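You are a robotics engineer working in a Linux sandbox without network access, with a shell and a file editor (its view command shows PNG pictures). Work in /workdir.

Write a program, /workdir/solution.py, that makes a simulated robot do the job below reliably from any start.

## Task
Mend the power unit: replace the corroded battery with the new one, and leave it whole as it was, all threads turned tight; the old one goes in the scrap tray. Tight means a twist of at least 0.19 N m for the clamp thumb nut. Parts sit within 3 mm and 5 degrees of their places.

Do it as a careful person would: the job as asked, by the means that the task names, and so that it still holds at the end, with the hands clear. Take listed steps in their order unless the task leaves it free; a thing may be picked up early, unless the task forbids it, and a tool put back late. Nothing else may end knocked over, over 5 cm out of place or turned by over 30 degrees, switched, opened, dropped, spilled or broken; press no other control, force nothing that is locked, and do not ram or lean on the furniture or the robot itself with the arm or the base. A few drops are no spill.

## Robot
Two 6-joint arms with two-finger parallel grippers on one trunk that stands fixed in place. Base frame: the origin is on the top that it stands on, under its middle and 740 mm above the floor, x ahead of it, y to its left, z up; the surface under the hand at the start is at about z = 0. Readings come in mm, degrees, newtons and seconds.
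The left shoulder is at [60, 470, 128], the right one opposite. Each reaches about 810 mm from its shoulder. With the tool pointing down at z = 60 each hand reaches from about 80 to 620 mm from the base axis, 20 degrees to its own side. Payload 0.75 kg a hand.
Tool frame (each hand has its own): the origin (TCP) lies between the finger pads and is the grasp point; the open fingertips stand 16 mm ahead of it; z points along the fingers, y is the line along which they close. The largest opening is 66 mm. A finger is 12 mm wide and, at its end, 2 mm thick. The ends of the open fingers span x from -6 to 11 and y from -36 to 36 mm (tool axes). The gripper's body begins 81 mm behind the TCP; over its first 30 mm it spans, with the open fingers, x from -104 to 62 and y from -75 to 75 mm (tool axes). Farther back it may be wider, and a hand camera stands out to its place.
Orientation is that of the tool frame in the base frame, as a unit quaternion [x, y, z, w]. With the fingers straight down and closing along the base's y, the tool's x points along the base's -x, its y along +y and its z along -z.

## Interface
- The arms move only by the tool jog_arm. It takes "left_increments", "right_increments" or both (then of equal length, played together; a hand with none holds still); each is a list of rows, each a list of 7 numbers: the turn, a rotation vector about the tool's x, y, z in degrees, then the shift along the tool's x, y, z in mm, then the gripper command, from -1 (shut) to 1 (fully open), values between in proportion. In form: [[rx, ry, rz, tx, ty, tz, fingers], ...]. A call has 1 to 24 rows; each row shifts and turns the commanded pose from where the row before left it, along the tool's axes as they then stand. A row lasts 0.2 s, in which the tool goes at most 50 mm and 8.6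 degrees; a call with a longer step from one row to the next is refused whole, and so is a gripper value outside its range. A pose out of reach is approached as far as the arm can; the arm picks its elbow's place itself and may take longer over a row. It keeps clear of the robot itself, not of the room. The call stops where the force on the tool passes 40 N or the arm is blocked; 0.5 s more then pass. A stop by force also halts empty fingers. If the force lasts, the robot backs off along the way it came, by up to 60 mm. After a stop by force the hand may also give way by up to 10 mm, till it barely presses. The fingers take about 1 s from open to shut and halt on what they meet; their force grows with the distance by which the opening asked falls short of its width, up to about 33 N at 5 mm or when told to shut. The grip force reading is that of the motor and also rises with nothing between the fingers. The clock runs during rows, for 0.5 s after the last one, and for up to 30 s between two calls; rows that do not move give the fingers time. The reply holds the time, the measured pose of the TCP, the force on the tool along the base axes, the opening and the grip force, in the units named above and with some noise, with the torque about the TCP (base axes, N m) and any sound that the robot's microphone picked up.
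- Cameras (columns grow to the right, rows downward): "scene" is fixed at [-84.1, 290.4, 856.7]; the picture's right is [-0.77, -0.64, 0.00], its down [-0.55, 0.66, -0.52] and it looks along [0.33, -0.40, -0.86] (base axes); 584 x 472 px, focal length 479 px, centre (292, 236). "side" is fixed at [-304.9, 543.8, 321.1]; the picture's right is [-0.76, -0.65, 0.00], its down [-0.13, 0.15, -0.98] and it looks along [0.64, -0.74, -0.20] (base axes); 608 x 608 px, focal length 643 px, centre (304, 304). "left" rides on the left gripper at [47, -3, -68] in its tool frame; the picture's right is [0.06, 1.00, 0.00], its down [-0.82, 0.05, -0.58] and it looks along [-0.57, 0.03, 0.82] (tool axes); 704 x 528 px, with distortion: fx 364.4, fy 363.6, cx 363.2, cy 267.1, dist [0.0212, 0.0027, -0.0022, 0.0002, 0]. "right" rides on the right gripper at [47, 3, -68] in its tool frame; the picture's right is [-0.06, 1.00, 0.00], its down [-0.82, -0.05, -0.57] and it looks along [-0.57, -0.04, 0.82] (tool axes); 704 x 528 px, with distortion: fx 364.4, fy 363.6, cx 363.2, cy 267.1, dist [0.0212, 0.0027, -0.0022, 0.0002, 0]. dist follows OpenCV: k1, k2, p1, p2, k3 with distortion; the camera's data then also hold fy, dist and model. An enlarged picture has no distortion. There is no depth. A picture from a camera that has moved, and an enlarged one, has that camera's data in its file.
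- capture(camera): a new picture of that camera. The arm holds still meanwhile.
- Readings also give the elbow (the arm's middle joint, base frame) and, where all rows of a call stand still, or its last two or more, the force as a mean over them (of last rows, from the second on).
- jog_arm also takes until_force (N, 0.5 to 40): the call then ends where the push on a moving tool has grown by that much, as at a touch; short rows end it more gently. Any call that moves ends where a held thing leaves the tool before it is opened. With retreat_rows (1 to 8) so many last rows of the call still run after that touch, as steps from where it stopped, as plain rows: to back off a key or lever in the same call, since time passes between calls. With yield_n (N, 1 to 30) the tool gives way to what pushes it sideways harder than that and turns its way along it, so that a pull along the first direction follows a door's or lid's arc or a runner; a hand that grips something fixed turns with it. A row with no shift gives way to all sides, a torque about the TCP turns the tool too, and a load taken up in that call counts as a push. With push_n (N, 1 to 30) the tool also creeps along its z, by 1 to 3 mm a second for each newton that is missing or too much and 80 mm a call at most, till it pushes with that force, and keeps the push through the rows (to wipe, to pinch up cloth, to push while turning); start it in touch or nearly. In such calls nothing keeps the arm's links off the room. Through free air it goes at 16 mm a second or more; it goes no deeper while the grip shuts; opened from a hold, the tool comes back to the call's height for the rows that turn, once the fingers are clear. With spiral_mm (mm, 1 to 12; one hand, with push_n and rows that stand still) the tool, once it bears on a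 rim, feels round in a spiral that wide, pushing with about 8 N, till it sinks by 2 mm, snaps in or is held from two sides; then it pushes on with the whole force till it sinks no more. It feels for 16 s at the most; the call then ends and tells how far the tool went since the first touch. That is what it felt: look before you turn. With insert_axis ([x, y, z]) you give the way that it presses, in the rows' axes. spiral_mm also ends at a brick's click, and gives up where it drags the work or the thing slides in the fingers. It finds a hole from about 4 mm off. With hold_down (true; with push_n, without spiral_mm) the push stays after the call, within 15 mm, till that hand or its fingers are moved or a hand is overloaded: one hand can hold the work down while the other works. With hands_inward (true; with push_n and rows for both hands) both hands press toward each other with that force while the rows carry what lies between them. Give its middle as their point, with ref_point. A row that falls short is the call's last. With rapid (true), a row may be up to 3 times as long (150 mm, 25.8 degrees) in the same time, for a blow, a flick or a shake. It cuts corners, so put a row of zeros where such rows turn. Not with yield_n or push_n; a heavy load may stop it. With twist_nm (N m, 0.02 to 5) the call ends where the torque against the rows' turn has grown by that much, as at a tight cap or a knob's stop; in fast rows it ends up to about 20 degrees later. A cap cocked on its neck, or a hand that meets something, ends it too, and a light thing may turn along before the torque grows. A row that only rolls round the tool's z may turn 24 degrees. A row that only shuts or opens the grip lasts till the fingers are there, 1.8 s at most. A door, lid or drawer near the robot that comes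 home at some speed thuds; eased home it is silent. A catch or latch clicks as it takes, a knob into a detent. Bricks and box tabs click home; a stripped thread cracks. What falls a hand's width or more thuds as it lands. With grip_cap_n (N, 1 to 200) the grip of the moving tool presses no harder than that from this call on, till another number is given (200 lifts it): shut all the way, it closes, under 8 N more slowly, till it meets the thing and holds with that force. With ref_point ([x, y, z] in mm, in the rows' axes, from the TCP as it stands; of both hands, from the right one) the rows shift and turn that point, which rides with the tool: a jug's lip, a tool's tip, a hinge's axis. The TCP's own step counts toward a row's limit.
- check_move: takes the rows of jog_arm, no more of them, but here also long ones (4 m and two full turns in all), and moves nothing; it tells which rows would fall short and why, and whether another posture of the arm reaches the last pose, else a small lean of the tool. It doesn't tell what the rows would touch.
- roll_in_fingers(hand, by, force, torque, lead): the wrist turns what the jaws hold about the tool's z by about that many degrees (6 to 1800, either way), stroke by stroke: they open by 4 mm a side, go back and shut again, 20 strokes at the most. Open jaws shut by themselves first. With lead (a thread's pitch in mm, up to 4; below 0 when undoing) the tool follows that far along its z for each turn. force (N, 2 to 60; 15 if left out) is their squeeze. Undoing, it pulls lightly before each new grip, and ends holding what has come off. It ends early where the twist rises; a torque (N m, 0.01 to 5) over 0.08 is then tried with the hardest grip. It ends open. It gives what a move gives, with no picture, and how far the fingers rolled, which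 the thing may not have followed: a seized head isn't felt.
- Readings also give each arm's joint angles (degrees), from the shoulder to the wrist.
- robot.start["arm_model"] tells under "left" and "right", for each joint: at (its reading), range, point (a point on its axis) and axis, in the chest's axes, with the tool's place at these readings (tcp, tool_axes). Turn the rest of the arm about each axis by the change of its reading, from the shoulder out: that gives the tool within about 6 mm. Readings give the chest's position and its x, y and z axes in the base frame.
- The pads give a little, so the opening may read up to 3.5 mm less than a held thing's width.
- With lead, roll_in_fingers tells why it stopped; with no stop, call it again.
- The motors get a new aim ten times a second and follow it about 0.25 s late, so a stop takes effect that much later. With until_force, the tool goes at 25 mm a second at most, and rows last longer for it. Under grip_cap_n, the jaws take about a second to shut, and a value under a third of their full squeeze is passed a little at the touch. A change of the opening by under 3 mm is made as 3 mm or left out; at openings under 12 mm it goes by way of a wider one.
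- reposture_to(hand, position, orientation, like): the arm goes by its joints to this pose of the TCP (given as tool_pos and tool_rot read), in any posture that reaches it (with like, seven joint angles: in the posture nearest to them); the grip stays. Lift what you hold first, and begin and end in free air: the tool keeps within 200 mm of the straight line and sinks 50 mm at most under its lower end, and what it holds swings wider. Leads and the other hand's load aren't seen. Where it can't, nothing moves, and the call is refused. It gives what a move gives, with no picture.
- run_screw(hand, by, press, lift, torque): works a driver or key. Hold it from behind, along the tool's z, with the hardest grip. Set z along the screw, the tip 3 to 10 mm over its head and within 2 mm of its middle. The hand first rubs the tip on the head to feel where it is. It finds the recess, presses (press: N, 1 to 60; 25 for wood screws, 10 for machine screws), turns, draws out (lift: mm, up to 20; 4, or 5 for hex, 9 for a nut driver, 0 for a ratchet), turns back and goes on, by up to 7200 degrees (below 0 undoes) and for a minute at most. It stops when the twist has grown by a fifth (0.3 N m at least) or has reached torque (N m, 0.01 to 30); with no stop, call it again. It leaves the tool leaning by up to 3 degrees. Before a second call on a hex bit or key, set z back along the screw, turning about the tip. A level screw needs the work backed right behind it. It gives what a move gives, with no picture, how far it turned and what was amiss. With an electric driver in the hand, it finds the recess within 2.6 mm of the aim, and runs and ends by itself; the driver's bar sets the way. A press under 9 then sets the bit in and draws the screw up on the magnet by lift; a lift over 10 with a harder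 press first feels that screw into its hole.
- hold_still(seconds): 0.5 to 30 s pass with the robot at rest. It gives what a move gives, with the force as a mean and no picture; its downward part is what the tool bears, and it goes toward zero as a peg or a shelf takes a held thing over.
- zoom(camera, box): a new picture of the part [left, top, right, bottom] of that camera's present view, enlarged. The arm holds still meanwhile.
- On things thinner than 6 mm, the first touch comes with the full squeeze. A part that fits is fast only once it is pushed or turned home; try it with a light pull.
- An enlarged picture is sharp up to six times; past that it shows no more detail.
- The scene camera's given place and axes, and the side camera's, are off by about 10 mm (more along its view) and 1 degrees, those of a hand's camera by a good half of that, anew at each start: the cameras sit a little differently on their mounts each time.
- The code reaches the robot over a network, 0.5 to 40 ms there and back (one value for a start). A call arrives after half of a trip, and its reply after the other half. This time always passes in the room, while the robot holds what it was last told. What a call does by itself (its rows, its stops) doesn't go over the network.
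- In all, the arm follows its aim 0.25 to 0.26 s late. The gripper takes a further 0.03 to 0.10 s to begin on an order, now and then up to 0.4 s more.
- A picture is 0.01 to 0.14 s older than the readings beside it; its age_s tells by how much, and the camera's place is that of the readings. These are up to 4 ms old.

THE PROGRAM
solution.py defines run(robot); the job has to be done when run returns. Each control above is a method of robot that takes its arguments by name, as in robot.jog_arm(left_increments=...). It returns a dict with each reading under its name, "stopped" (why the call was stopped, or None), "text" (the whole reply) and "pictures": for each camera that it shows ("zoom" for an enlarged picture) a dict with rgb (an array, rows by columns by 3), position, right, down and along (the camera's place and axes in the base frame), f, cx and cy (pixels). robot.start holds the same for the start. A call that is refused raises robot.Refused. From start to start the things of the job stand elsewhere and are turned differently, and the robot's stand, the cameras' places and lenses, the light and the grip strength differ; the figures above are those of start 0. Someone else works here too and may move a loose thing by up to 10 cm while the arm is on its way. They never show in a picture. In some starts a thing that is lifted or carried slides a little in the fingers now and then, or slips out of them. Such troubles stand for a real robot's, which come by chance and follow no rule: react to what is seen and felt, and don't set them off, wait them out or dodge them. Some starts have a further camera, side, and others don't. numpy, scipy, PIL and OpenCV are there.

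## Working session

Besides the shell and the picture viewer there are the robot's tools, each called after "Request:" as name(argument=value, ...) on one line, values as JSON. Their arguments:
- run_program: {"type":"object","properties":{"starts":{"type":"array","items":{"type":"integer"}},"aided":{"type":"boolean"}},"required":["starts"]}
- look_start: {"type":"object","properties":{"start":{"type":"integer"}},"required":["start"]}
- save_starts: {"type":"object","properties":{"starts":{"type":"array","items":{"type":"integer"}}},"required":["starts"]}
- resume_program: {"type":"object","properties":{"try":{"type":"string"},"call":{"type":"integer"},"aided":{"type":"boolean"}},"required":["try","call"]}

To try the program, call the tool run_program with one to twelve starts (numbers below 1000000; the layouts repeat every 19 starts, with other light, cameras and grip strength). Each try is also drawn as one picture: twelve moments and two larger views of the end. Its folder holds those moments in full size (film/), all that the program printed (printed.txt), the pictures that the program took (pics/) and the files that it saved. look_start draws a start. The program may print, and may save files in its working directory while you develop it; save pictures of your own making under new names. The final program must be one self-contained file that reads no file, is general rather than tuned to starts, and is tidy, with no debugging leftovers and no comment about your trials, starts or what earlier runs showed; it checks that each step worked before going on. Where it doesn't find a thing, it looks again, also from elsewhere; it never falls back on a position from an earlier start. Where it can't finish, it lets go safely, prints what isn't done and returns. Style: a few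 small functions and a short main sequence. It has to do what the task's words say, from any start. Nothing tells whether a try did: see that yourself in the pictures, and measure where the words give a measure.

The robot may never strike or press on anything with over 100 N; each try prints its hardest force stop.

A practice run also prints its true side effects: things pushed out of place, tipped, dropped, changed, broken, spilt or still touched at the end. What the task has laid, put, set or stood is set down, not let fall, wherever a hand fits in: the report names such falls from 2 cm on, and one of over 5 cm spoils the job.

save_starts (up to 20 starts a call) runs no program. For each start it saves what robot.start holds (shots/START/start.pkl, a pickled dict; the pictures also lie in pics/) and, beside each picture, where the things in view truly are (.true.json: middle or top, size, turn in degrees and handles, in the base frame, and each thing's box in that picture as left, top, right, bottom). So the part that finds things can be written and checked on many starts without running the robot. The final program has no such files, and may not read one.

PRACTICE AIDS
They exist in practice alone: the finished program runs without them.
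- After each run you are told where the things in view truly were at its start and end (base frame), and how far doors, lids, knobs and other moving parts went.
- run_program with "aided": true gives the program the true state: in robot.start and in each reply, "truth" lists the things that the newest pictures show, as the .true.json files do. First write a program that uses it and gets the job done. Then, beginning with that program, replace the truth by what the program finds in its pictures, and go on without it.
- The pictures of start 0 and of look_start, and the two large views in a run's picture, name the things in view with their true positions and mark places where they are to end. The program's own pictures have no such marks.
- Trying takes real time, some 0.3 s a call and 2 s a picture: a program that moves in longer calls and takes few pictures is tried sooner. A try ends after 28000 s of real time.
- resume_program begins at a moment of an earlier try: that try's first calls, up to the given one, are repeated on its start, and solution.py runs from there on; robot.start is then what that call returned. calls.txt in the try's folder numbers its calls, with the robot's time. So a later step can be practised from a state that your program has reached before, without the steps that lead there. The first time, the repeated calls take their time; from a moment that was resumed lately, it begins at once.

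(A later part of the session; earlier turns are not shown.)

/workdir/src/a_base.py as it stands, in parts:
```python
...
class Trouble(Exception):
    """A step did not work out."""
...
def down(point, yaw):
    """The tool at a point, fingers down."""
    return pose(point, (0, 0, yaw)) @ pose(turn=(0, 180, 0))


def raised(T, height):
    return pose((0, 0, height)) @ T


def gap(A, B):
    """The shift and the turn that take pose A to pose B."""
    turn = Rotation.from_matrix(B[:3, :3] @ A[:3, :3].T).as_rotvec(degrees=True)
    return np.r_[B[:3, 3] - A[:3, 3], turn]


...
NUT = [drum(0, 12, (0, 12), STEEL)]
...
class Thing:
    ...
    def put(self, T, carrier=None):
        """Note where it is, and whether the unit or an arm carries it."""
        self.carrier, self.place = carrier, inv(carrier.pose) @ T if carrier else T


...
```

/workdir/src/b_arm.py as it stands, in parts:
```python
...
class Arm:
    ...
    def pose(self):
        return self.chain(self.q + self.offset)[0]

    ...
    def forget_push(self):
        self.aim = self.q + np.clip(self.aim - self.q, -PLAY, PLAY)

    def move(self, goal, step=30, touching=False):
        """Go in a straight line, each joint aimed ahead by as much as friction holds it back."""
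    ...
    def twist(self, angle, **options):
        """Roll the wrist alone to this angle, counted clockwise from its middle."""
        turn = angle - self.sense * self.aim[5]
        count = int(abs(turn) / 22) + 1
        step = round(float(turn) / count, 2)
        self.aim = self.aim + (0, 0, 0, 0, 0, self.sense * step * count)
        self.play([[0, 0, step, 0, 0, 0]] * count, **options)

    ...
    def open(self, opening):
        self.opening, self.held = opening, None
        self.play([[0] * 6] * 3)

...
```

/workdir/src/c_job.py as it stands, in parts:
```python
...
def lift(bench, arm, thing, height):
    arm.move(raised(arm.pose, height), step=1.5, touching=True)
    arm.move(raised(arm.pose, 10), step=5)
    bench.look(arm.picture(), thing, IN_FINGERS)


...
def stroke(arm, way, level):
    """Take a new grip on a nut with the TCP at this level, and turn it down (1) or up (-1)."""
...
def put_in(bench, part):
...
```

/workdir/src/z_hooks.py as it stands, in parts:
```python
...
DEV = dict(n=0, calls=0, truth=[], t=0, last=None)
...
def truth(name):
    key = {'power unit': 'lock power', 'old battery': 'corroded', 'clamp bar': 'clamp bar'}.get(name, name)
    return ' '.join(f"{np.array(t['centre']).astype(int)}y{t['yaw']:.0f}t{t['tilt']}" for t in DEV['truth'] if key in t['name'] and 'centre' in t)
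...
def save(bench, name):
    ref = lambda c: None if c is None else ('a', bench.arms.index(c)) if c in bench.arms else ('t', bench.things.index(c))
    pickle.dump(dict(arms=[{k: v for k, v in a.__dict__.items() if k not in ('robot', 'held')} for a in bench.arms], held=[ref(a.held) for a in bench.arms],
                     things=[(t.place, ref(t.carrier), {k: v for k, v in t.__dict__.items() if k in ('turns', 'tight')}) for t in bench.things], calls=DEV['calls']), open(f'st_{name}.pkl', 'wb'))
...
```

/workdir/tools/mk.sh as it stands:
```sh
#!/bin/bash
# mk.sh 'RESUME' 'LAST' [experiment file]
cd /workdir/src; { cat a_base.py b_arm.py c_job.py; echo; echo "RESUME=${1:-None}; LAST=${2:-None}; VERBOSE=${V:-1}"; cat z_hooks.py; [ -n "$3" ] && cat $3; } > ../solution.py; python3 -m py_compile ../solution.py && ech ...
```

```bash
cd /workdir; cat src/c_job.py; cat src/x1.py; cat src/t_log.py
```

```text
# ---------------------------------------------------------------- the work place

# How far off a thing may be, along and about its own axes.
SPOTTED, NEARLY, JUST_SEEN = (9, 9, 20, 4, 4, 4), (5, 5, 3, 1.2, 1.2, 3), (2, 2, 1.5, 0.7, 0.7, 1)
IN_FINGERS = (1, 2.5, 2.5, 3, 1, 1)
SWING, PITCH, THREAD = 165, 1.0, 6      # the wrist's turn to either side; mm a turn; mm in all


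class Bench:
    """The arms, and what is known of the things before them."""

    def __init__(self, robot):
        self.robot, self.arms = robot, [Arm(robot, "right"), Arm(robot, "left")]
        self.unit, self.tray = Thing("power unit", UNIT, 60), Thing("scrap tray", TRAY, 30)
        self.old = Thing("old battery", battery(GREY), 48, 43, (0, 0, 7), 12)
        self.new = Thing("new battery", battery(GREEN), 48, 43, (0, 0, 7), 12)
        self.bar = Thing("clamp bar", BAR, 19, 18, (0, 0, 59), 18)
        self.nuts = [Thing("thumb nut", NUT, 20, 24, (0, y, 69), 8) for y in STUDS]
        self.connector = Thing("connector", CONNECTOR, 29, 14, (28.6, 0, 59), 7)
        self.things = [self.unit, self.tray, self.old, self.new, self.bar, *self.nuts, self.connector]
        self.suspect = None
        for part in (self.old, self.bar, *self.nuts, self.connector):
            part.carrier, part.place = self.unit, part.seat

    def bodies(self, thing):
        """A thing and the parts on it, in its own frame."""
        return [(thing.solids, pose())] + [(t.solids, t.place) for t in self.things if t.carrier is thing]

    def besides(self, thing):
        """All else that has been found."""
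        return [(t.solids, t.pose) for t in self.things
                if t is not thing and t.carrier is not thing and t.place is not None]

    def use(self, arm):
        for other in self.arms:
            if other is not arm:
                other.rest()
        return arm

    def nearest(self, T):
        return min(self.arms, key=lambda arm: arm.distance(T))

    def look(self, picture, thing, doubt):
        """Bring a thing's pose up to date from a picture."""
        if thing.solids is NUT:
            T, share = fit_rings(picture, thing.pose, round(2 * max(doubt[:2])))
        else:
            T, share = fit_edges(picture, self.bodies(thing), thing.pose, self.besides(thing),
                                 doubt, thing.grip)
        if share < (0.25 if thing.solids is NUT else 0.4):
            raise Trouble(f"the {thing.name} is not where it was thought to be")
        if not (thing.solids is NUT and thing.carrier and norm(gap(thing.pose, T)[:3]) < 2):
            thing.put(T, thing.carrier)

    def hunches(self, thing):
        """Places to look for a thing: where it was, where a fixed camera sees it, then everywhere."""
        if thing.place is not None:
            yield from thing.pose[:2, 3] + grid((0, -90, 90), [0])
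        self.use(None)
        for camera in ("scene", "side"):
            if camera in self.robot.start["pictures"]:
                picture = Picture(self.robot.capture(camera=camera)["pictures"][camera])
                yield spot(picture, self.bodies(thing), (280, 0), (240, 560))[0][:2, 3]
        yield from grid((250, 120, 380), (-100, 150, -350, 350))

    def find(self, thing):
        """Search the table for a thing; gives the arm that saw it and that arm's picture."""
        for middle in self.hunches(thing):
            above = down((*middle, 285), 0) @ pose((30, 0, 0))
            arm = self.use(next((a for a in self.arms if a.held), self.nearest(above)))
            above[:2, 3] += (arm.shoulder - above[:3, 3])[:2] * max(0, 1 - 430 / arm.distance(above))
            arm.travel(above)
            picture = arm.picture()
            T, score = spot(picture, self.bodies(thing), middle, (140, 140))
            if score > 0.55:
                thing.put(T)
                try:
                    self.look(picture, thing, NEARLY if arm.views else SPOTTED)
                    return arm, picture
                except Trouble as trouble:
                    print(trouble)
        raise Trouble(f"the {thing.name} can't be found")

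    def survey(self):
        """Find the unit, calibrate both arms on it, then find the tray and the new battery."""
        self.use(None)
        for arm in self.arms:
            mount_camera(arm)
        self.add_view(*self.find(self.unit))
        for arm in sorted(self.arms, key=lambda arm: -len(arm.views)):
            side = np.sign(arm.shoulder[1])
            for height, yaw in ((210, 0), (150, 90), (140, 0), (150, -90), (160, -170)):
                T = self.unit.pose @ down((15, 20, height), side * yaw)
                T[:2, 3] += (arm.shoulder - T[:3, 3])[:2] * max(0, 1 - 510 / arm.distance(T))
                self.use(arm).travel(T)
                self.add_view(arm, arm.picture())
            if len(arm.views) < 3:
                raise Trouble(f"the {arm.name} arm could not be calibrated")
        self.find(self.tray)
        self.find(self.new)

    def add_view(self, arm, picture):
        try:
            if not arm.views:
                self.unit.put(spot(picture, self.bodies(self.unit), self.unit.pose[:2, 3], (70, 70))[0])
            self.look(picture, self.unit, NEARLY if len(arm.views) > 1 else SPOTTED)
        except Trouble as trouble:
            return print(trouble)
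        arm.views.append((arm.q, inv(picture.place) @ self.unit.pose))
        calibrate(self.arms, self.unit)

    def free_place(self, thing, arms):
        """The nearest pose on the table that these arms reach, with room for thing and gripper."""
        taken = np.vstack([apply(T, a + (b - a) * np.linspace(0, 1, int(norm(b - a) / 8) + 2)[:, None])
                           for solids, T in self.besides(thing) for solid in solids for a, b in solid.edges])
        needs = [(thing.solids, pose())] + [(gripper(thing.width + 20), grasp) for grasp in grasps(thing)]
        unit = gap(pose(), self.unit.pose)
        spots = grid(np.arange(70, unit[0] + 40, 10), np.arange(-450, 451, 10), [0])
        for point in spots[np.argsort(norm(spots - thing.pose[:3, 3], axis=1))]:
            if (norm(point) > 145 and all(200 < arm.distance(pose(point)) < REACH - 15 for arm in arms)
                    and norm(taken[:, :2] - point[:2], axis=1).min() > 20):
                for T in (pose(point, (0, 0, unit[5] + yaw)) for yaw in (0, 90, -90)):
                    if (not any(covers(body, point) for body in self.besides(thing)) and
                            all(solid.heights(apply(inv(T @ place), taken)).max(1).min() > 12
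                                for solids, place in needs for solid in solids)):
                        return T
        raise Trouble(f"there is no room for the {thing.name}")


def covers(body, point):
    solids, T = body
    return solids[0].heights(apply(inv(T), point + (0, 0, 2))).max() < 0


def grasps(thing):
    return [down((0, 0, thing.grip), yaw) for yaw in (90, -90)]


# ---------------------------------------------------------------- the steps

def reach_for(bench, arm, thing, destination):
    """Bring the open fingers around a thing, watching it on the way."""
    grasp = min(grasps(thing), key=lambda grasp: max(
        abs(arm.joints_for(T @ grasp)[5]) for T in (thing.pose, destination)))
    watched = thing.carrier or thing
    bench.use(arm).open(min(thing.width + 20, 66))
    length = thing.solids[0].corners[:, 1].max()
    arm.travel(thing.pose @ grasp @ pose((length - 25, 0, -70)))
    bench.suspect = watched
    bench.look(arm.picture(), watched, NEARLY)
    arm.move(raised(thing.pose @ grasp, 42))
    arm.settle(raised(thing.pose @ grasp, 20 + thing.solids[0].corners[:, 2].max() - thing.grip + 8), 1)
    bench.look(arm.picture(), watched, JUST_SEEN)
    bench.suspect = None
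    arm.settle(thing.pose @ grasp, 0.8)


def close_on(bench, arm, thing):
    arm.open(0)
    if abs(arm.width - thing.width) > 4:
        raise Trouble(f"the fingers missed the {thing.name}")
    held = gap(pose(), inv(thing.pose) @ arm.pose @ pose(turn=(0, 180, 0)))
    arm.held = thing
    thing.put(inv(pose((0, held[1] * (thing.solids is not NUT), held[2]), (0, 0, 90 * np.sign(held[5]))) @ pose(turn=(0, 180, 0))))
    thing.carrier = arm


def lift(bench, arm, thing, height):
    arm.move(raised(arm.pose, height), step=1.5, touching=True)
    arm.move(raised(arm.pose, 10), step=5)
    bench.look(arm.picture(), thing, IN_FINGERS)


def let_go(arm, thing, carrier=None):
    thing.put(thing.pose, carrier)
    arm.move(arm.pose, touching=True)
    arm.open(min(thing.width + 16, 66))
    arm.move(raised(arm.pose, 35), step=8)


def easiest(arm, nut, destination):
    """A nut is round: count its turn in the fingers so that the wrist gets there most easily."""
    options = [pose(nut.place[:3, 3]) @ pose(turn=Rotation.from_matrix(grasp[:3, :3].T).as_rotvec(degrees=True))
               for grasp in grasps(nut)]
    return min(options, key=lambda T: abs(arm.joints_for(destination @ inv(T))[5]))


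def set_down(bench, arm, thing, place):
    if thing.solids is NUT:
        thing.place = easiest(arm, thing, place)
    arm.travel(raised(place, 14) @ inv(thing.place))
    bench.look(arm.picture(), thing, IN_FINGERS)
    arm.move(raised(place, 6) @ inv(thing.place), step=4)
    arm.lower(place @ inv(thing.place), 7)
    let_go(arm, thing)
    flat = gap(pose(), thing.pose)
    thing.put(pose((*flat[:2], place[2, 3]), (0, 0, flat[5])))


def stroke(arm, way, level):
    """Take a new grip on a nut with the TCP at this level, and turn it down (1) or up (-1)."""
    arm.open(34)
    if way * (arm.pose[2, 3] - level) > 2:
        arm.jog([arm.aim + arm.joints_for(raised(arm.pose, -2 * way)) - arm.q])
    arm.twist(-way * SWING)
    arm.open(0)
    arm.twist(way * SWING)
    print("   stroke", way, gap(pose(), arm.pose)[:3], arm.width, arm.q[5] - arm.aim[5], DEV["reply"][arm.name + "_ft_force"], DEV["reply"][arm.name + "_torque"])


def unscrew(bench, arm, nut):
    """Undo a nut; the fingers keep hold of it once it is free."""
    level, rise = arm.pose[2, 3], 2 * SWING / 360 * PITCH
    for count in range(16):
        stroke(arm, -1, level + min(count * rise, THREAD))
        if (count + 1.6) * rise > THREAD and arm.gives():
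            nut.put(inv(down((0, 0, nut.grip), 0)))
            nut.carrier, arm.held = arm, nut
            return
    raise Trouble("the thumb nut does not come off")


def screw_on(bench, arm, nut):
    """Run a nut down its stud and tighten it."""
    level, rise = arm.pose[2, 3], 2 * SWING / 360 * PITCH
    nut.carrier, nut.place = bench.unit, nut.seat
    for count in range(1, 5):
        stroke(arm, 1, level - count * rise)
    arm.open(34)
    arm.twist(0)
    for attempt in range(4):
        reply = arm.read(arm.robot.roll_in_fingers(hand=arm.name, by=540, lead=PITCH, force=25, torque=0.3))
        arm.aim, arm.opening = arm.q - SAG, arm.width
        print(reply["stopped"], gap(bench.unit.pose @ nut.seat, arm.pose)[:3], reply["text"][-300:])
        if reply["stopped"]:
            break
    arm.open(40)
    arm.move(raised(arm.pose, 25), step=8)


def take_out(bench, part, place=None):
    arm = bench.arms[0] if place is not None else bench.nearest(part.pose)
    place = bench.free_place(part, [arm]) if place is None else place
    reach_for(bench, arm, part, place)
    if part.solids is NUT:
        unscrew(bench, arm, part)
    else:
        close_on(bench, arm, part)
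    lift(bench, arm, part, 22 if part is bench.connector else part.entry + 4)
    set_down(bench, arm, part, place)


def fetch(bench, part):
    """Have the other arm set a part down within reach of the arm that is to fit it."""
    seat = bench.unit.pose @ part.seat
    arm = min(bench.arms, key=lambda arm: max(arm.distance(part.pose), arm.distance(seat)))
    if max(arm.distance(part.pose), arm.distance(seat)) > REACH:
        helper, arm = bench.nearest(part.pose), bench.nearest(seat)
        place = bench.free_place(part, bench.arms)
        reach_for(bench, helper, part, place)
        close_on(bench, helper, part)
        lift(bench, helper, part, 5)
        set_down(bench, helper, part, place)
    return arm


def pick_up(bench, part):
    arm = fetch(bench, part)
    reach_for(bench, arm, part, bench.unit.pose @ part.seat)
    if part.solids is NUT:
        angle = arm.sense * arm.aim[5]
        arm.twist(angle - 90 * np.sign(angle))
        arm.open(0)
        arm.open(40)
        arm.twist(angle)
    close_on(bench, arm, part)
    lift(bench, arm, part, 5)
    return arm


def line_up(bench, arm, part):
    """Hold a part just over its seat."""
    def entry():
        return bench.unit.pose @ raised(part.seat, part.entry) @ inv(part.place)

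    if part.solids is NUT:
        part.place = easiest(arm, part, bench.unit.pose @ part.seat)
    arm.travel(raised(entry(), 25))
    picture = arm.picture()
    bench.look(picture, part, IN_FINGERS)
    bench.look(picture, bench.unit, NEARLY)
    arm.settle(arm.hover(entry(), 6), 1)
    bench.look(arm.picture(), bench.unit, JUST_SEEN)
    if part.solids is NUT:
        before = part.pose
        arm.twist(-SWING)
        part.place = part.place @ pose(turn=(0, 0, gap(part.pose, before)[5]))
    arm.settle(arm.hover(entry(), 5))


def home(bench, arm, part):
    """Push a part that has found its way in down to its seat; whether it got there."""
    seat = bench.unit.pose @ part.seat
    if part.solids is NUT:
        arm.move(raised(arm.pose, -1.5), touching=True)
        print("   back", gap(seat, arm.pose)[:3], arm.force)
        arm.twist(SWING)
        print("   forth", gap(seat, arm.pose)[:3], arm.force)
        return not arm.gives()
    goal = seat @ inv(part.place)
    heard = arm.lower(goal, 32 if part is bench.connector else 22)
    print("seated", gap(seat, part.pose))
    return gap(seat, part.pose)[2] < 2.5


def put_in(bench, part):
    arm = pick_up(bench, part)
    for attempt in range(6):
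        line_up(bench, arm, part)
        touched = arm.dip(9, 5)
        print("dipped", touched, gap(bench.unit.pose @ part.seat, part.pose))
        if touched and attempt:
            arm.feel_around()
        if home(bench, arm, part):
            break
        arm.move(raised(arm.pose, 20), step=5)
    else:
        raise Trouble(f"the {part.name} does not go in")
    if part.solids is NUT:
        return screw_on(bench, arm, part)
    let_go(arm, part, bench.unit)
    part.place = part.seat


def persist(bench, step):
    for attempt in range(3):
        try:
            return step()
        except Trouble as trouble:
            print("trouble:", trouble)
            if not bench.suspect:
                raise
            bench.find(bench.suspect)
            bench.suspect = None
    raise Trouble("gave up")


def steps(bench):
    return [("survey", bench.survey), ("fetch", lambda: fetch(bench, bench.new)),
            ("conn", lambda: take_out(bench, bench.connector)),
            ("nut0", lambda: take_out(bench, bench.nuts[0])), ("nut1", lambda: take_out(bench, bench.nuts[1])),
            ("bar", lambda: take_out(bench, bench.bar)),
            ("old", lambda: take_out(bench, bench.old, raised(bench.tray.pose, 4))),
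            ("NEW", lambda: put_in(bench, bench.new)), ("BAR", lambda: put_in(bench, bench.bar)),
            ("NUT1", lambda: put_in(bench, bench.nuts[1])), ("NUT0", lambda: put_in(bench, bench.nuts[0])),
            ("CONN", lambda: put_in(bench, bench.connector)), ("rest", lambda: bench.use(None))]
def experiment(bench):
    np.set_printoptions(precision=2, suppress=True, linewidth=220, sign=' ', floatmode='fixed')
    arm = bench.arms[0]; r = bench.robot; nut = bench.nuts[1]; seat = bench.unit.pose @ nut.seat
    arm.aim = arm.q.copy(); arm.opening = 0
    r.capture(camera='right')
    def say(tag):
        rep = DEV['reply']
        print('%-5s' % tag, gap(seat, arm.pose)[:3].round(1), 'w', arm.width, 'T', rep['right_torque'][2], [(t['yaw'], t['foot_top_z'][0]) for t in DEV['truth'] if 'nut' in t['name']], [(t['foot_top_z'], t['tilt']) for t in DEV['truth'] if 'bar' in t['name']])
    arm.twist(-164); say('start')
    arm.twist(SWING); say('first')
    level = arm.pose[2, 3]
    for count in range(1, 6):
        stroke(arm, 1, level - count * 0.917); say('stroke')
        if arm.width < 10: return
    for k in range(1):
        arm.open(34); arm.twist(-165); arm.open(0); say('shut')
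        for a in [-100, *range(-40, 166, 10)]:
            arm.twist(a); say('%.0f' % a)
            if norm(gap(seat, arm.pose)[:2]) > 7 or DEV['reply']['right_torque'][2] > 0.45: return
import sys, pickle, numpy as np
sys.path.insert(0, '/workdir')
src = open('/workdir/src/a_base.py').read() + open('/workdir/src/b_arm.py').read(); exec(src)
np.set_printoptions(precision=2, suppress=True, linewidth=220, sign=' ', floatmode='fixed')
class R: start = pickle.load(open('/workdir/shots/0/start.pkl', 'rb'))
def load(f):
    out = []
    with open(f, 'rb') as fh:
        while True:
            try: out.append(pickle.load(fh))
            except EOFError: return out
def series(run, name):
    """true commanded joints (up to the unknown first pose) and measured joints"""
    arm = Arm(R, name); cmd = None; out = []
    for n, k, kw, r in load(f'/workdir/runs/{run}/log.pkl'):
        arm.read(r); rows = kw.get(name + '_increments')
        if rows is None: continue
        if cmd is None or r['stopped']: cmd = arm.chain(arm.q)[0]; known = bool(r['stopped'])
        else:
            for row in rows: cmd = cmd @ pose(row[3:6], row[:3])
        out.append((n, r['time'], len(rows), arm.solve(cmd, arm.q), arm.q.copy(), np.array(arm.force), arm.pose[:3, 3], known))
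    return out
if __name__ == '__main__':
    prev = None
    for n, t, m, a, q, F, p, known in series(sys.argv[1], sys.argv[2]):
        if prev is not None and int(sys.argv[3]) <= n <= int(sys.argv[4]): print(n, '%.1f' % t, m, 'K' if known else ' ', 'da', (a - prev[0])[:5], 'dq', (q - prev[1])[:5], 'a-q', (a - q)[:5], 'F', F.round(0).astype(int))
        prev = a, q
```

```bash
cd /workdir; cat > src/x1.py <<'EOF'
def say(bench, arm, nut, tag):
    rep = DEV['reply']; seat = bench.unit.pose @ nut.seat
    print('%-5s' % tag, gap(seat, arm.pose)[:3].round(1), 'w', arm.width, 'T', rep[arm.name + '_torque'][2], [(t['yaw'], t['foot_top_z'][0]) for t in DEV['truth'] if 'nut' in t['name']], [(t['foot_top_z'], t['tilt']) for t in DEV['truth'] if 'bar' in t['name']])
def screw_on(bench, arm, nut):
    seat = bench.unit.pose @ nut.seat
    say(bench, arm, nut, 'first')
    level = arm.pose[2, 3]
    nut.carrier, nut.place = bench.unit, nut.seat
    for count in range(1, 6):
        stroke(arm, 1, level - count * 0.917); say(bench, arm, nut, 'stroke')
        if arm.width < 10: return
    for k in range(2):
        arm.open(34); arm.twist(-165); arm.open(0); say(bench, arm, nut, 'shut')
        for a in range(-150, 166, 15):
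            arm.twist(a); say(bench, arm, nut, '%.0f' % a)
            if norm(gap(seat, arm.pose)[:2]) > 7 or DEV['reply'][arm.name + '_torque'][2] > 0.42: return
def experiment(bench):
    global pick_up
    np.set_printoptions(precision=2, suppress=True, linewidth=220, sign=' ', floatmode='fixed')
    arm = bench.arms[0]; r = bench.robot; nut = bench.nuts[1]; seat = bench.unit.pose @ nut.seat
    arm.aim = arm.q.copy(); arm.opening = 0
    r.capture(camera='right')
    nut.put(inv(down((0, 0, nut.grip), 0))); nut.carrier, arm.held = arm, nut
    lift(bench, arm, nut, 12)
    pick_up = lambda bench, part: arm
    put_in(bench, nut)
EOF
tools/mk.sh '("024_start0","nut1")' None x1.py
```

```text
built
```

Request:
resume_program(try="024_start0", call=218, aided=true)

```text
start 0: the program ran to its end; ended at 454 s after 74 calls; force stops 0; side effects: pu nut0 is still touched; picture: runs/041_start0/film.png
truly, at the start (base frame, mm): new battery middle [218.0, 176.0, 28.0], turned 94.0 degrees; battery clamp bar middle [213.0, -80.0, 64.0], turned -90.0 degrees; clamp thumb nut middle [213.0, -12.0, 75.0], turned -90.0 degrees; clamp thumb nut middle [213.0, -148.0, 75.0], turned -90.0 degrees; battery connector middle [242.0, -80.0, 72.0], turned -90.0 degrees; corroded battery middle [213.0, -80.0, 35.0], turned -90.0 degrees; scrap tray top [251.0, -340.0, 4.0], turned -90.0 degrees; lock power unit middle [241.0, -50.0, 39.0], turned -90.0 degrees; leaflet middle [501.0, -3.0, 133.0], turned -98.0 degrees; scrap tray middle [251.0, -340.0, 15.0], turned -90.0 degrees
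truly, at the end (base frame, mm): new battery middle [122.0, -67.0, 28.0], turned -90.0 degrees; battery clamp bar middle [212.0, -82.0, 64.0], turned -89.0 degrees; clamp thumb nut middle [212.0, -13.0, 75.0], turned 22.0 degrees; clamp thumb nut middle [143.0, -246.0, 6.0], turned -124.0 degrees; battery connector middle [131.0, -173.0, 13.0], turned -89.0 degrees; corroded battery middle [212.0, -81.0, 35.0], turned -90.0 degrees; scrap tray top [251.0, -340.0, 4.0], turned -90.0 degrees; lock power unit middle [240.0, -51.0, 39.0], turned -90.0 degrees; leaflet middle [501.0, -3.0, 133.0], turned -98.0 degrees; scrap tray middle [251.0, -340.0, 15.0], turned -90.0 degrees; terminal block middle [586.0, 530.0, 8.0], turned -83.0 degrees; sealed screw tub middle [646.0, 430.0, 32.0], turned -86.0 degrees
.07, 0.15, 0.04]
stroke [-0.70 -2.30 21.00] w 22.9 T 0.04 [(87.0, 73.0), (-124.0, 0.0)] [([59.0, 69.0], 0)]
   stroke 1 [216.15 -16.06  88.77] 22.9 -0.31425394550274177 [0.5, -0.9, -1.6] [0.08, 0.17, 0.04]
stroke [-0.60 -1.50 20.60] w 22.9 T 0.04 [(121.0, 72.0), (-124.0, 0.0)] [([59.0, 69.0], 0)]
   stroke 1 [216.11 -15.36  88.00] 22.9 -0.3294461013969112 [0.7, 0.1, -0.4] [-0.01, 0.11, 0.04]
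stroke [-0.60 -0.80 19.80] w 22.9 T 0.04 [(157.0, 71.0), (-124.0, 0.0)] [([59.0, 69.0], 0)]
   stroke 1 [216.01 -15.76  87.40] 22.9 -0.902772963459654 [1.4, 2.6, 0.0] [-0.03, 0.22, 0.01]
stroke [-0.70 -1.30 19.20] w 22.9 T 0.01 [(-166.0, 70.0), (-124.0, 0.0)] [([59.0, 69.0], 0)]
   stroke 1 [215.90 -17.18  87.60] 22.9 -0.4520779374144581 [-0.2, -2.7, 0.5] [0.14, 0.24, 0.05]
stroke [-0.80 -2.70 19.40] w 22.9 T 0.05 [(-130.0, 69.0), (-124.0, 0.0)] [([59.0, 69.0], 0)]
shut  [-1.50 -1.80 19.50] w 23.3 T -0.01 [(-130.0, 70.0), (-124.0, 0.0)] [([59.0, 69.0], 0)]
-150  [-1.70 -1.60 19.50] w 23.3 T 0.02 [(-144.0, 69.0), (-124.0, 0.0)] [([59.0, 69.0], 0)]
-135  [-1.80 -1.40 19.50] w 23.3 T 0.06 [(-159.0, 69.0), (-124.0, 0.0)] [([59.0, 69.0], 0)]
-120  [-2.20 -1.20 19.30] w 23.3 T 0.05 [(-174.0, 69.0), (-124.0, 0.0)] [([59.0, 69.0], 0)]
-105  [-2.20 -0.90 19.30] w 23.3 T 0.04 [(171.0, 69.0), (-124.0, 0.0)] [([59.0, 69.0], 0)]
-90   [-2.30 -0.60 19.30] w 23.3 T 0.03 [(156.0, 69.0), (-124.0, 0.0)] [([59.0, 69.0], 0)]
-75   [-1.90 -0.30 19.50] w 23.3 T 0.05 [(141.0, 69.0), (-124.0, 0.0)] [([59.0, 69.0], 0)]
-60   [-1.70 -0.20 19.50] w 23.3 T 0.08 [(127.0, 69.0), (-124.0, 0.0)] [([59.0, 69.0], 0)]
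-45   [-1.40 -0.10 19.50] w 23.3 T 0.02 [(112.0, 69.0), (-124.0, 0.0)] [([59.0, 69.0], 0)]
-30   [-1.30 -0.10 19.40] w 23.3 T 0.05 [(97.0, 69.0), (-124.0, 0.0)] [([59.0, 69.0], 0)]
-15   [-1.00 -0.20 19.40] w 23.3 T 0.01 [(83.0, 69.0), (-124.0, 0.0)] [([59.0, 69.0], 0)]
0     [-0.90 -0.30 19.40] w 23.3 T -0.01 [(69.0, 69.0), (-124.0, 0.0)] [([59.0, 69.0], 0)]
15    [-0.80 -0.50 19.40] w 22.9 T 0.04 [(55.0, 69.0), (-124.0, 0.0)] [([59.0, 69.0], 0)]
30    [-0.80 -0.90 19.10] w 22.9 T 0.15 [(41.0, 69.0), (-124.0, 0.0)] [([59.0, 69.0], 0)]
45    [-1.10 -1.20 19.10] w 22.9 T 0.28 [(30.0, 69.0), (-124.0, 0.0)] [([59.0, 69.0], 0)]
60    [-2.10 -1.60 19.10] w 23.3 T 0.42 [(22.0, 69.0), (-124.0, 0.0)] [([59.0, 69.0], 0)]
75    [-5.20 -0.70 19.10] w 22.9 T 0.17 [(22.0, 69.0), (-124.0, 0.0)] [([59.0, 69.0], 0)]
90    [-7.80  0.90 19.00] w 21.8 T 0.29 [(22.0, 69.0), (-124.0, 0.0)] [([59.0, 70.0], 0)]
```

```bash
cd /workdir; head -40 runs/041_start0/printed.txt | cut -c1-260; echo ......; grep -n "" runs/024_start0/printed.txt | sed -n '/== bar/,$p' | cut -c1-230 | head -120
```

```text
  L001 #176 thumb nut q0.65 d [ 0.25  0.00 -0.00 -0.00  0.00  0.00] at [ 215.60  -17.74   81.11   -2.08   -1.74 -121.62] [212 -14  90]y24t2 [ 143 -246    6]y-124t0
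  L002 #179 thumb nut q0.44 d [-0.25  0.00  0.00 -0.00  0.00 -0.00] at [219.55 -13.57 103.09   0.24  -0.03  -0.44] [215 -13 112]y-125t1 [ 143 -246    6]y-124t0
  L003 #179 power uni q0.86 d [-2.85  0.16  0.74 -0.00  0.21 -0.22] at [216.17 -82.08   0.16   0.01   0.12  -0.72] [241 -50  39]y-90t0
   settle right 3 [ 0.49  0.68 -0.06  0.27 -0.06 -0.07]
  L004 #183 power uni q0.84 d [-0.02 -0.52 -0.86 -0.07 -0.12  0.22] at [216.14 -82.59  -0.70  -0.07  -0.01  -0.50] [241 -50  39]y-90t0
   settle right 6 [-0.18  0.01 -0.04  0.08  0.06 -0.12]
      dip [216.44 -14.75 100.63] [0.0, -0.8, -1.2]
      dip [216.44 -14.75 100.73] [-0.4, -0.8, -0.4]
      dip [216.24 -14.65 100.63] [0.3, 1.1, 0.7]
      dip [216.22 -14.43 100.47] [0.8, 0.4, 0.9]
      dip [216.13 -14.45 100.34] [0.1, -0.1, 0.6]
      dip [216.33 -14.64  99.44] [0.0, -0.8, 0.0]
      dip [216.13 -14.74  99.04] [0.4, -0.4, 1.5]
      dip [216.03 -15.04  94.86] [-2.1, -4.9, -0.5]
      dip [215.94 -15.15  94.32] [0.0, -2.3, 0.6]
      dip [216.04 -15.34  93.53] [0.0, -0.2, 1.2]
      dip [216.05 -15.46  92.06] [-1.2, -5.2, 4.2]
dipped False [-0.62 -1.15  3.84 -0.52 -0.12  0.04]
   back [-0.67 -1.05 23.84] [1.6, 0.1, 3.1]
   forth [ 0.00 -1.01 22.74] [1.1, 2.6, 1.3]
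      pull 2 [-0.10 -0.00 -0.00] [0.1, -0.4, -6.5]
      pull 4 [-0.18 -0.22  0.06] [0.2, 4.7, -17.5]
first [-0.60 -1.50 22.70] w 22.9 T 0.06 [(53.0, 74.0), (-124.0, 0.0)] [([59.0, 69.0], 0)]
   stroke 1 [215.98 -16.78  89.24] 22.9 -0.981803512357942 [0.9, -0.8, 4.2] [-0.07, 0.15, 0.04]
stroke [-0.70 -2.30 21.00] w 22.9 T 0.04 [(87.0, 73.0), (-124.0, 0.0)] [([59.0, 69.0], 0)]
   stroke 1 [216.15 -16.06  88.77] 22.9 -0.31425394550274177 [0.5, -0.9, -1.6] [0.08, 0.17, 0.04]
stroke [-0.60 -1.50 20.60] w 22.9 T 0.04 [(121.0, 72.0), (-124.0, 0.0)] [([59.0, 69.0], 0)]
   stroke 1 [216.11 -15.36  88.00] 22.9 -0.3294461013969112 [0.7, 0.1, -0.4] [-0.01, 0.11, 0.04]
stroke [-0.60 -0.80 19.80] w 22.9 T 0.04 [(157.0, 71.0), (-124.0, 0.0)] [([59.0, 69.0], 0)]
   stroke 1 [216.01 -15.76  87.40] 22.9 -0.902772963459654 [1.4, 2.6, 0.0] [-0.03, 0.22, 0.01]
stroke [-0.70 -1.30 19.20] w 22.9 T 0.01 [(-166.0, 70.0), (-124.0, 0.0)] [([59.0, 69.0], 0)]
   stroke 1 [215.90 -17.18  87.60] 22.9 -0.4520779374144581 [-0.2, -2.7, 0.5] [0.14, 0.24, 0.05]
stroke [-0.80 -2.70 19.40] w 22.9 T 0.05 [(-130.0, 69.0), (-124.0, 0.0)] [([59.0, 69.0], 0)]
shut  [-1.50 -1.80 19.50] w 23.3 T -0.01 [(-130.0, 70.0), (-124.0, 0.0)] [([59.0, 69.0], 0)]
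-150  [-1.70 -1.60 19.50] w 23.3 T 0.02 [(-144.0, 69.0), (-124.0, 0.0)] [([59.0, 69.0], 0)]
-135  [-1.80 -1.40 19.50] w 23.3 T 0.06 [(-159.0, 69.0), (-124.0, 0.0)] [([59.0, 69.0], 0)]
-120  [-2.20 -1.20 19.30] w 23.3 T 0.05 [(-174.0, 69.0), (-124.0, 0.0)] [([59.0, 69.0], 0)]
-105  [-2.20 -0.90 19.30] w 23.3 T 0.04 [(171.0, 69.0), (-124.0, 0.0)] [([59.0, 69.0], 0)]
-90   [-2.30 -0.60 19.30] w 23.3 T 0.03 [(156.0, 69.0), (-124.0, 0.0)] [([59.0, 69.0], 0)]
-75   [-1.90 -0.30 19.50] w 23.3 T 0.05 [(141.0, 69.0), (-124.0, 0.0)] [([59.0, 69.0], 0)]
......
44:== bar call 237 t 374.8 cpu 3
45:   place clamp bar [-146.4  -77.7    0. ] 0.1 s
46:  L009 #241 power uni q0.91 d [ 2.9 -0.9 -0.2  0.1 -0.1  0.2] at [219.2 -83.1  -0.4   0.1  -0.1  -0.4] [241 -50  39]y-90t0
47:   settle right 5 [ 0.2 -0.3  0.1 -0.1  0.   0. ]
48:  L010 #248 power uni q0.86 d [-1.   0.7  0.4  0.1  0.1 -0. ] at [218.2 -82.5  -0.    0.2   0.   -0.4] [241 -50  39]y-90t0
49:   settle right 2 [ 0.4 -0.2  0.8  0.2 -0.1 -0.2]
50:   closed right 16.6 [   0.3   -0.    18.9  127.3 -127.3   -0. ]
51:  L011 #254 clamp bar q0.93 d [-0.5 -0.  -0.5 -1.   0.1  0.1] at [216.7 -83.2  76.4  -1.3   0.5  -0.5] [212 -81  82]y-90t1
52:  L012 #258 clamp bar q0.94 d [ 0.   0.6  0.3 -0.4 -0.  -0.1] at [  70.3 -158.2   17.7    0.5   -0.2   -0.2] [  63 -154   23]y-90t1
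53:   lower [ 0.5 -1.1 -0.2 -0.2  0.  -0.3] F [-0.1, -5.5, 9.1]
54:== old call 265 t 406.7 cpu 5
55:  L013 #269 power uni q0.90 d [ 1.8  0.3 -0.5 -0.1 -0.1 -0.1] at [220.  -82.2  -0.5   0.1  -0.1  -0.5] [241 -50  39]y-90t0
56:   settle right 5 [ 0.3 -0.2 -1.1 -0.2  0.2  0.1]
57:  L014 #276 power uni q0.74 d [-2.2  0.4  0.2  0.1 -0.   0. ] at [217.8 -81.7  -0.3   0.1  -0.1  -0.4] [241 -50  39]y-90t0
58:   settle right 4 [-0.5  0.5 -0.3  0.   0.  -0.2]
59:   closed right 42.5 [   0.6   -0.    47.9  127.3 -127.3   -0. ]
60:  L015 #284 old batte q0.60 d [-0.3 -0.5 -0.5 -0.3 -0.2 -0.3] at [216.5 -85.5  16.2  -1.8   0.2  -0.7] [212 -82  44]y-90t2
61:  L016 #288 old batte q0.66 d [ 0.4 -0.1 -0.1 -0.  -0.5  0.1] at [ 258.5 -341.5   19.7    0.3   -0.7   -0.5] [ 250 -340   49]y-90t1
62:   lower [ 0.1 -1.5  0.4 -0.   0.1 -0.4] F [-3.8, -3.5, 9.7]
63:== NEW call 294 t 437.6 cpu 6
64:  L017 #298 new batte q0.61 d [-3.3  1.8  0.5 -0.2 -0.1 -0.4] at [127.3 -69.4  -1.7  -0.6  -0.2  -0.7] [122 -67  28]y-90t0
65:   settle right 5 [ 0.8  0.   0.9  0.1  0.  -0.1]
66:  L018 #305 new batte q0.74 d [-0.4 -1.7  1.1  0.1 -0.   0.1] at [126.9 -71.1  -0.6  -0.5  -0.3  -0.6] [122 -67  28]y-90t0
67:   settle right 2 [-0.5  0.3 -1.2 -0.1 -0.   0.1]
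68:   closed right 42.5 [  -0.1    0.    45.6  127.3 -127.3   -0. ]
69:  L019 #311 new batte q0.71 d [-0.6  0.9 -0.2  0.9  0.2 -0.4] at [125.8 -78.    1.   -1.6   0.2  -0.6] [121 -74  29]y-90t2
70:  L020 #315 new batte q0.67 d [ 0.1 -0.2 -0.  -0.2 -0.1 -0. ] at [218.8 -79.   46.    0.4  -0.2  -0.2] [214 -77  75]y-90t0
71:  L021 #315 power uni q0.87 d [-0.3 -0.7 -0.5 -0.1  0.3  0. ] at [217.5 -82.4  -0.9  -0.    0.1  -0.4] [241 -50  39]y-90t0
72:   settle right 4 [-0.2 -0.2 -1.2 -0.   0.4  0.2]
73:  L022 #320 power uni q0.75 d [ 0.1  0.2  0.7  0.1 -0.  -0. ] at [217.6 -82.2  -0.1   0.1   0.1  -0.4] [241 -50  39]y-90t0
74:   settle right 5 [-0.4 -0.2 -0.  -0.  -0.1 -0.2]
75:   lower [ 0.5  1.8  7.9  0.5 -0.3 -0.1] F [1.0, -2.9, 11.0]
76:seated [ 0.8  2.2  7.9  0.5 -0.3 -0.1]
77:== BAR call 335 t 478.7 cpu 7
78:  L023 #340 clamp bar q1.00 d [ 2.5 -1.5 -1.4 -0.6 -0.  -0.1] at [  72.9 -162.7   -1.6   -0.8    0.    -0.9] [  64 -157    5]y-91t0
79:   settle right 4 [ 0.3 -0.   0.9  0.   0.1  0.2]
80:  L024 #346 clamp bar q0.92 d [-2.   0.7  1.9  0.1  0.   0. ] at [  70.9 -162.     0.3   -0.7    0.    -0.9] [  64 -157    5]y-91t0
81:   settle right 5 [ 0.7 -0.2  0.3 -0.1  0.1 -0.1]
82:   closed right 16.6 [   0.7   -0.    20.2  127.3 -127.3   -0. ]
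83:  L025 #355 clamp bar q0.95 d [-0.5  1.3  0.2 -0.4  0.1 -0.1] at [  72.8 -159.6   15.4   -0.8   -0.2   -1.1] [  66 -155   20]y-91t0
84:  L026 #358 clamp bar q0.81 d [ 0.   0.4 -0.7  0.3  0.  -0. ] at [215.5 -83.2 103.8   0.4   0.3  -0.3] [210 -82 109]y-90t1
85:  L027 #358 power uni q0.86 d [ 1.4 -0.1  0.4 -0.1  0.  -0.1] at [218.9 -82.3   0.3  -0.    0.1  -0.5] [241 -50  39]y-90t0
86:   settle right 8 [-0.   0.4  1.2  0.3 -0.2  0.3]
87:  L028 #367 power uni q0.81 d [-1.1 -0.5 -0.1 -0.   0.   0. ] at [217.8 -82.8   0.2  -0.1   0.2  -0.5] [241 -50  39]y-90t0
88:   settle right 8 [ 1.   2.6  2.   0.5 -0.3 -0.1]
89:   lower [ 0.   1.1 -1.   0.6 -0.2  0.3] F [-1.1, -1.0, 15.2]
90:seated [ 0.1  1.3 -1.   0.6 -0.2  0.3]
91:== NUT1 call 393 t 533.6 cpu 8
92:  L029 #398 thumb nut q0.78 d [-1.3  0.5  0.   0.   0.   0. ] at [139.   48.8  -2.1   0.1  -0.2  89.3] [135  53   6]y145t0 [ 143 -246    6]y-124t0
93:   settle left 4 [-0.3 -0.2 -0.4 -0.  -0.2 -0.4]
94:  L030 #404 thumb nut q0.64 d [-0.8 -0.7  0.   0.   0.   0. ] at [139.7  48.   -2.1   0.1  -0.2  89.3] [135  53   6]y145t0 [ 143 -246    6]y-124t0
95:   settle left 5 [-0.5 -0.1 -0.6 -0.1  0.2 -0.1]
96:   closed left 22.9 [   0.7    0.    21.7 -127.3 -127.3    0. ]
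97:  L031 #417 thumb nut q0.46 d [ 1.  -0.5  0.  -0.   0.  -0. ] at [139.4  49.7   6.3   0.7  -0.5  90.3] [134  54  15]y144t1 [ 143 -246    6]y-124t0
98:  L032 #420 thumb nut q0.47 d [ 0.2 -0.2  0.   0.  -0.  -0. ] at [217.3 -14.1 107.4  -0.4   0.    0.1] [211 -12 116]y54t1 [ 143 -246    6]y-124t0
99:  L033 #420 power uni q0.77 d [ 0.7  0.1 -0.1 -0.  -0.1  0.1] at [218.5 -82.7   0.   -0.1   0.1  -0.4] [241 -50  39]y-90t0
100:   settle left 7 [-0.6  0.3 -0.1 -0.   0.  -0.1]
101:  L034 #428 power uni q0.78 d [ 0.1  0.1  0.1 -0.  -0.1  0.1] at [218.6 -82.6   0.1  -0.1  -0.   -0.3] [241 -50  39]y-90t0
102:   settle left 4 [ 0.2 -0.1 -0.1 -0.  -0.1 -0.1]
103:   lower [-0.7 -0.2 -0.3 -0.1 -0.  -0. ] F [1.3, -0.6, 8.6]
104:seated [-0.7 -0.3  5.7 -0.1 -0.  -0. ]
105:   back [-0.2 -1.2 27.4]
106:   forth [-2.4 -0.4 27.3]
107:      pull 2 [-1.1  1.   1.3] [-0.1, 0.8, -2.3]
108:      pull 4 [-2.   0.8  2.3] [0.2, 0.1, -2.2]
109:      pull 6 [-2.3  1.4  4.2] [0.5, -0.5, -3.0]
110:trouble: the thread has not caught
111:TROUBLE the thread has not caught call 442
112:  File "solution.py", line 872, in persist
113:    return step()
114:  File "solution.py", line 889, in <lambda>
115:    ("NUT1", lambda: put_in(bench, bench.nuts[1])), ("NUT0", lambda: put_in(bench, bench.nuts[0])),
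116:                     ~~~~~~^^^^^^^^^^^^^^^^^^^^^^
117:  File "solution.py", line 862, in put_in
118:    return screw_on(bench, arm, part)
119:  File "solution.py", line 790, in screw_on
120:    raise Trouble("the thread has not caught")
121:
122:== end call 442
```

```bash
cd /workdir; cat > src/x1.py <<'EOF'
def say(bench, arm, nut, tag):
    rep = DEV['reply']; seat = bench.unit.pose @ nut.seat
    print('%-5s' % tag, gap(seat, arm.pose)[:3].round(1), 'w', arm.width, 'T', rep[arm.name + '_torque'][2], [(t['yaw'], t['foot_top_z'][0]) for t in DEV['truth'] if 'nut' in t['name']], [(t['foot_top_z'], t['tilt']) for t in DEV['truth'] if 'bar' in t['name']])
def screw_on(bench, arm, nut):
    seat = bench.unit.pose @ nut.seat
    say(bench, arm, nut, 'first')
    level = arm.pose[2, 3]
    nut.carrier, nut.place = bench.unit, nut.seat
    for count in range(1, 6):
        stroke(arm, 1, level - count * 0.917); say(bench, arm, nut, 'stroke')
        if arm.width < 10: return
    for k in range(2):
        arm.open(34); arm.twist(-165); arm.open(0); say(bench, arm, nut, 'shut')
        for a in range(-150, 166, 15):
            arm.twist(a); say(bench, arm, nut, '%.0f' % a)
            if norm(gap(seat, arm.pose)[:2]) > 5 or DEV['reply'][arm.name + '_torque'][2] > 0.40: return
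def lower2(self, goal, force):
    heard, free = "", min(self.force[2], 0)
    for height in np.arange(self.pose[2, 3] - goal[2, 3] - 2, -12 - force, -2):
        heard += self.move(raised(goal, height), step=1.5, touching=True)
        print('     low', gap(goal, self.pose), self.force, truth('new batt'), truth('clamp bar'))
        if self.force[2] > free + force:
            return heard
    raise Trouble("nothing was felt under the tool")
def home2(bench, arm, part):
    if part.solids is NUT: return home1(bench, arm, part)
    seat = bench.unit.pose @ part.seat
    lower2(arm, seat @ inv(part.place), 30)
    print("seated", gap(seat, part.pose))
    if gap(seat, part.pose)[2] > 2.5: return False
    arm.forget_push()
    start = arm.pose; aim = arm.aim
    for height in range(2, 12, 2):
        arm.move(raised(start, height), touching=True)
        print("      pull", height, gap(start, arm.pose)[:3], arm.force, truth('new batt'), truth('clamp bar'))
        if arm.force[2] < -10 or arm.pose[2, 3] > start[2, 3] + 2.5: break
    lower2(arm, seat @ inv(part.place), 30)
    return True
home1, home = home, home2
def experiment(bench):
    np.set_printoptions(precision=2, suppress=True, linewidth=220, sign=' ', floatmode='fixed')
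    for n in bench.nuts: n.place[2, 3] = 0
    put_in(bench, bench.new); save(bench, 'BAR')
    put_in(bench, bench.bar); save(bench, 'NUT1')
    put_in(bench, bench.nuts[1])
EOF
tools/mk.sh '("024_start0","NEW")' None x1.py
```

```text
built
```

Request:
resume_program(try="024_start0", call=294, aided=true)

```text
start 0: the program crashed; ended at 517 s after 73 calls; force stops 0; side effects: pu new is still touched; picture: runs/042_start0/film.png
truly, at the start (base frame, mm): new battery middle [218.0, 176.0, 28.0], turned 94.0 degrees; battery clamp bar middle [213.0, -80.0, 64.0], turned -90.0 degrees; clamp thumb nut middle [213.0, -12.0, 75.0], turned -90.0 degrees; clamp thumb nut middle [213.0, -148.0, 75.0], turned -90.0 degrees; battery connector middle [242.0, -80.0, 72.0], turned -90.0 degrees; corroded battery middle [213.0, -80.0, 35.0], turned -90.0 degrees; scrap tray top [251.0, -340.0, 4.0], turned -90.0 degrees; lock power unit middle [241.0, -50.0, 39.0], turned -90.0 degrees; leaflet middle [501.0, -3.0, 133.0], turned -98.0 degrees; scrap tray middle [251.0, -340.0, 15.0], turned -90.0 degrees
truly, at the end (base frame, mm): new battery middle [61.0, -217.0, 66.0], turned -90.0 degrees; battery clamp bar middle [64.0, -157.0, 5.0], turned -91.0 degrees; clamp thumb nut middle [135.0, 53.0, 6.0], turned 145.0 degrees; clamp thumb nut middle [143.0, -246.0, 6.0], turned -124.0 degrees; battery connector middle [131.0, -173.0, 13.0], turned -89.0 degrees; corroded battery middle [252.0, -342.0, 32.0], turned -90.0 degrees; scrap tray top [251.0, -340.0, 4.0], turned -90.0 degrees; scrap tray middle [251.0, -340.0, 15.0], turned -90.0 degrees; lock power unit middle [241.0, -51.0, 39.0], turned -90.0 degrees; terminal block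 middle [586.0, 530.0, 8.0], turned -83.0 degrees; sealed screw tub middle [646.0, 430.0, 32.0], turned -86.0 degrees
 -10.7, 21.7] [213 -80  35]y-90t0 [  64 -157    5]y-91t0
     low [-0.15  0.80 -1.50  0.77 -0.30 -0.07] [-3.3, -12.6, 24.3] [213 -80  35]y-90t0 [  64 -157    5]y-91t0
     low [-0.11  0.83 -1.51  1.10 -0.45 -0.05] [-5.7, -14.0, 26.5] [213 -80  35]y-90t0 [  64 -157    5]y-91t0
seated [ 0.25  1.70 -1.49  1.10 -0.45 -0.05]
      pull 2 [-0.08 -0.05 -0.05] [-5.4, -9.5, 5.5] [213 -80  35]y-90t0 [  64 -157    5]y-91t0
      pull 4 [-0.08 -0.05 -0.05] [-4.0, -9.9, 4.2] [213 -80  35]y-90t0 [  64 -157    5]y-91t0
      pull 6 [-0.08 -0.05 -0.05] [-2.5, -8.2, -0.1] [213 -80  35]y-90t0 [  64 -157    5]y-91t0
      pull 8 [-0.08 -0.05 -0.05] [-1.4, -5.0, -3.8] [213 -80  35]y-90t0 [  64 -157    5]y-91t0
      pull 10 [-0.10 -0.00 -0.00] [-1.6, -5.2, -6.7] [213 -80  35]y-90t0 [  64 -157    5]y-91t0
     low [-0.09  0.84 -1.53  0.94 -0.45 -0.06] [-8.7, -17.2, 19.3] [213 -80  35]y-90t0 [  64 -157    5]y-91t0
     low [-0.18  0.95 -1.55  0.78 -0.46  0.10] [-9.9, -21.1, 22.0] [213 -79  35]y-90t0 [  64 -157    5]y-91t0
     low [-0.08  0.95 -1.55  0.78 -0.46  0.10] [-9.6, -19.9, 23.4] [213 -79  35]y-90t0 [  64 -157    5]y-91t0
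  L007 #367 clamp bar q0.16 d [-4.02  2.57  1.14  0.27  0.04  0.17] at [  66.45 -158.53    0.93    0.06    0.09   -0.63] [  64 -157    5]y-91t0
Traceback (most recent call last):
  File "solution.py", line 1037, in run
    if 'experiment' in globals(): return experiment(bench)
                                         ~~~~~~~~~~^^^^^^^
  File "solution.py", line 1088, in experiment
    put_in(bench, bench.bar); save(bench, 'NUT1')
    ~~~~~~^^^^^^^^^^^^^^^^^^
  File "solution.py", line 907, in put_in
    arm = pick_up(bench, part)
  File "solution.py", line 859, in pick_up
    reach_for(bench, arm, part, bench.unit.pose @ part.seat)
    ~~~~~~~~~^^^^^^^^^^^^^^^^^^^^^^^^^^^^^^^^^^^^^^^^^^^^^^^
  File "solution.py", line 740, in reach_for
    bench.look(arm.picture(), watched, NEARLY)
    ~~~~~~~~~~^^^^^^^^^^^^^^^^^^^^^^^^^^^^^^^^
  File "solution.py", line 996, in look
    try: return _look(s, picture, thing, doubt)
                ~~~~~^^^^^^^^^^^^^^^^^^^^^^^^^^
  File "solution.py", line 641, in look
    raise Trouble(f"the {thing.name} is not where it was thought to be")
<run_path>.Trouble: the clamp bar is not where it was thought to be
```

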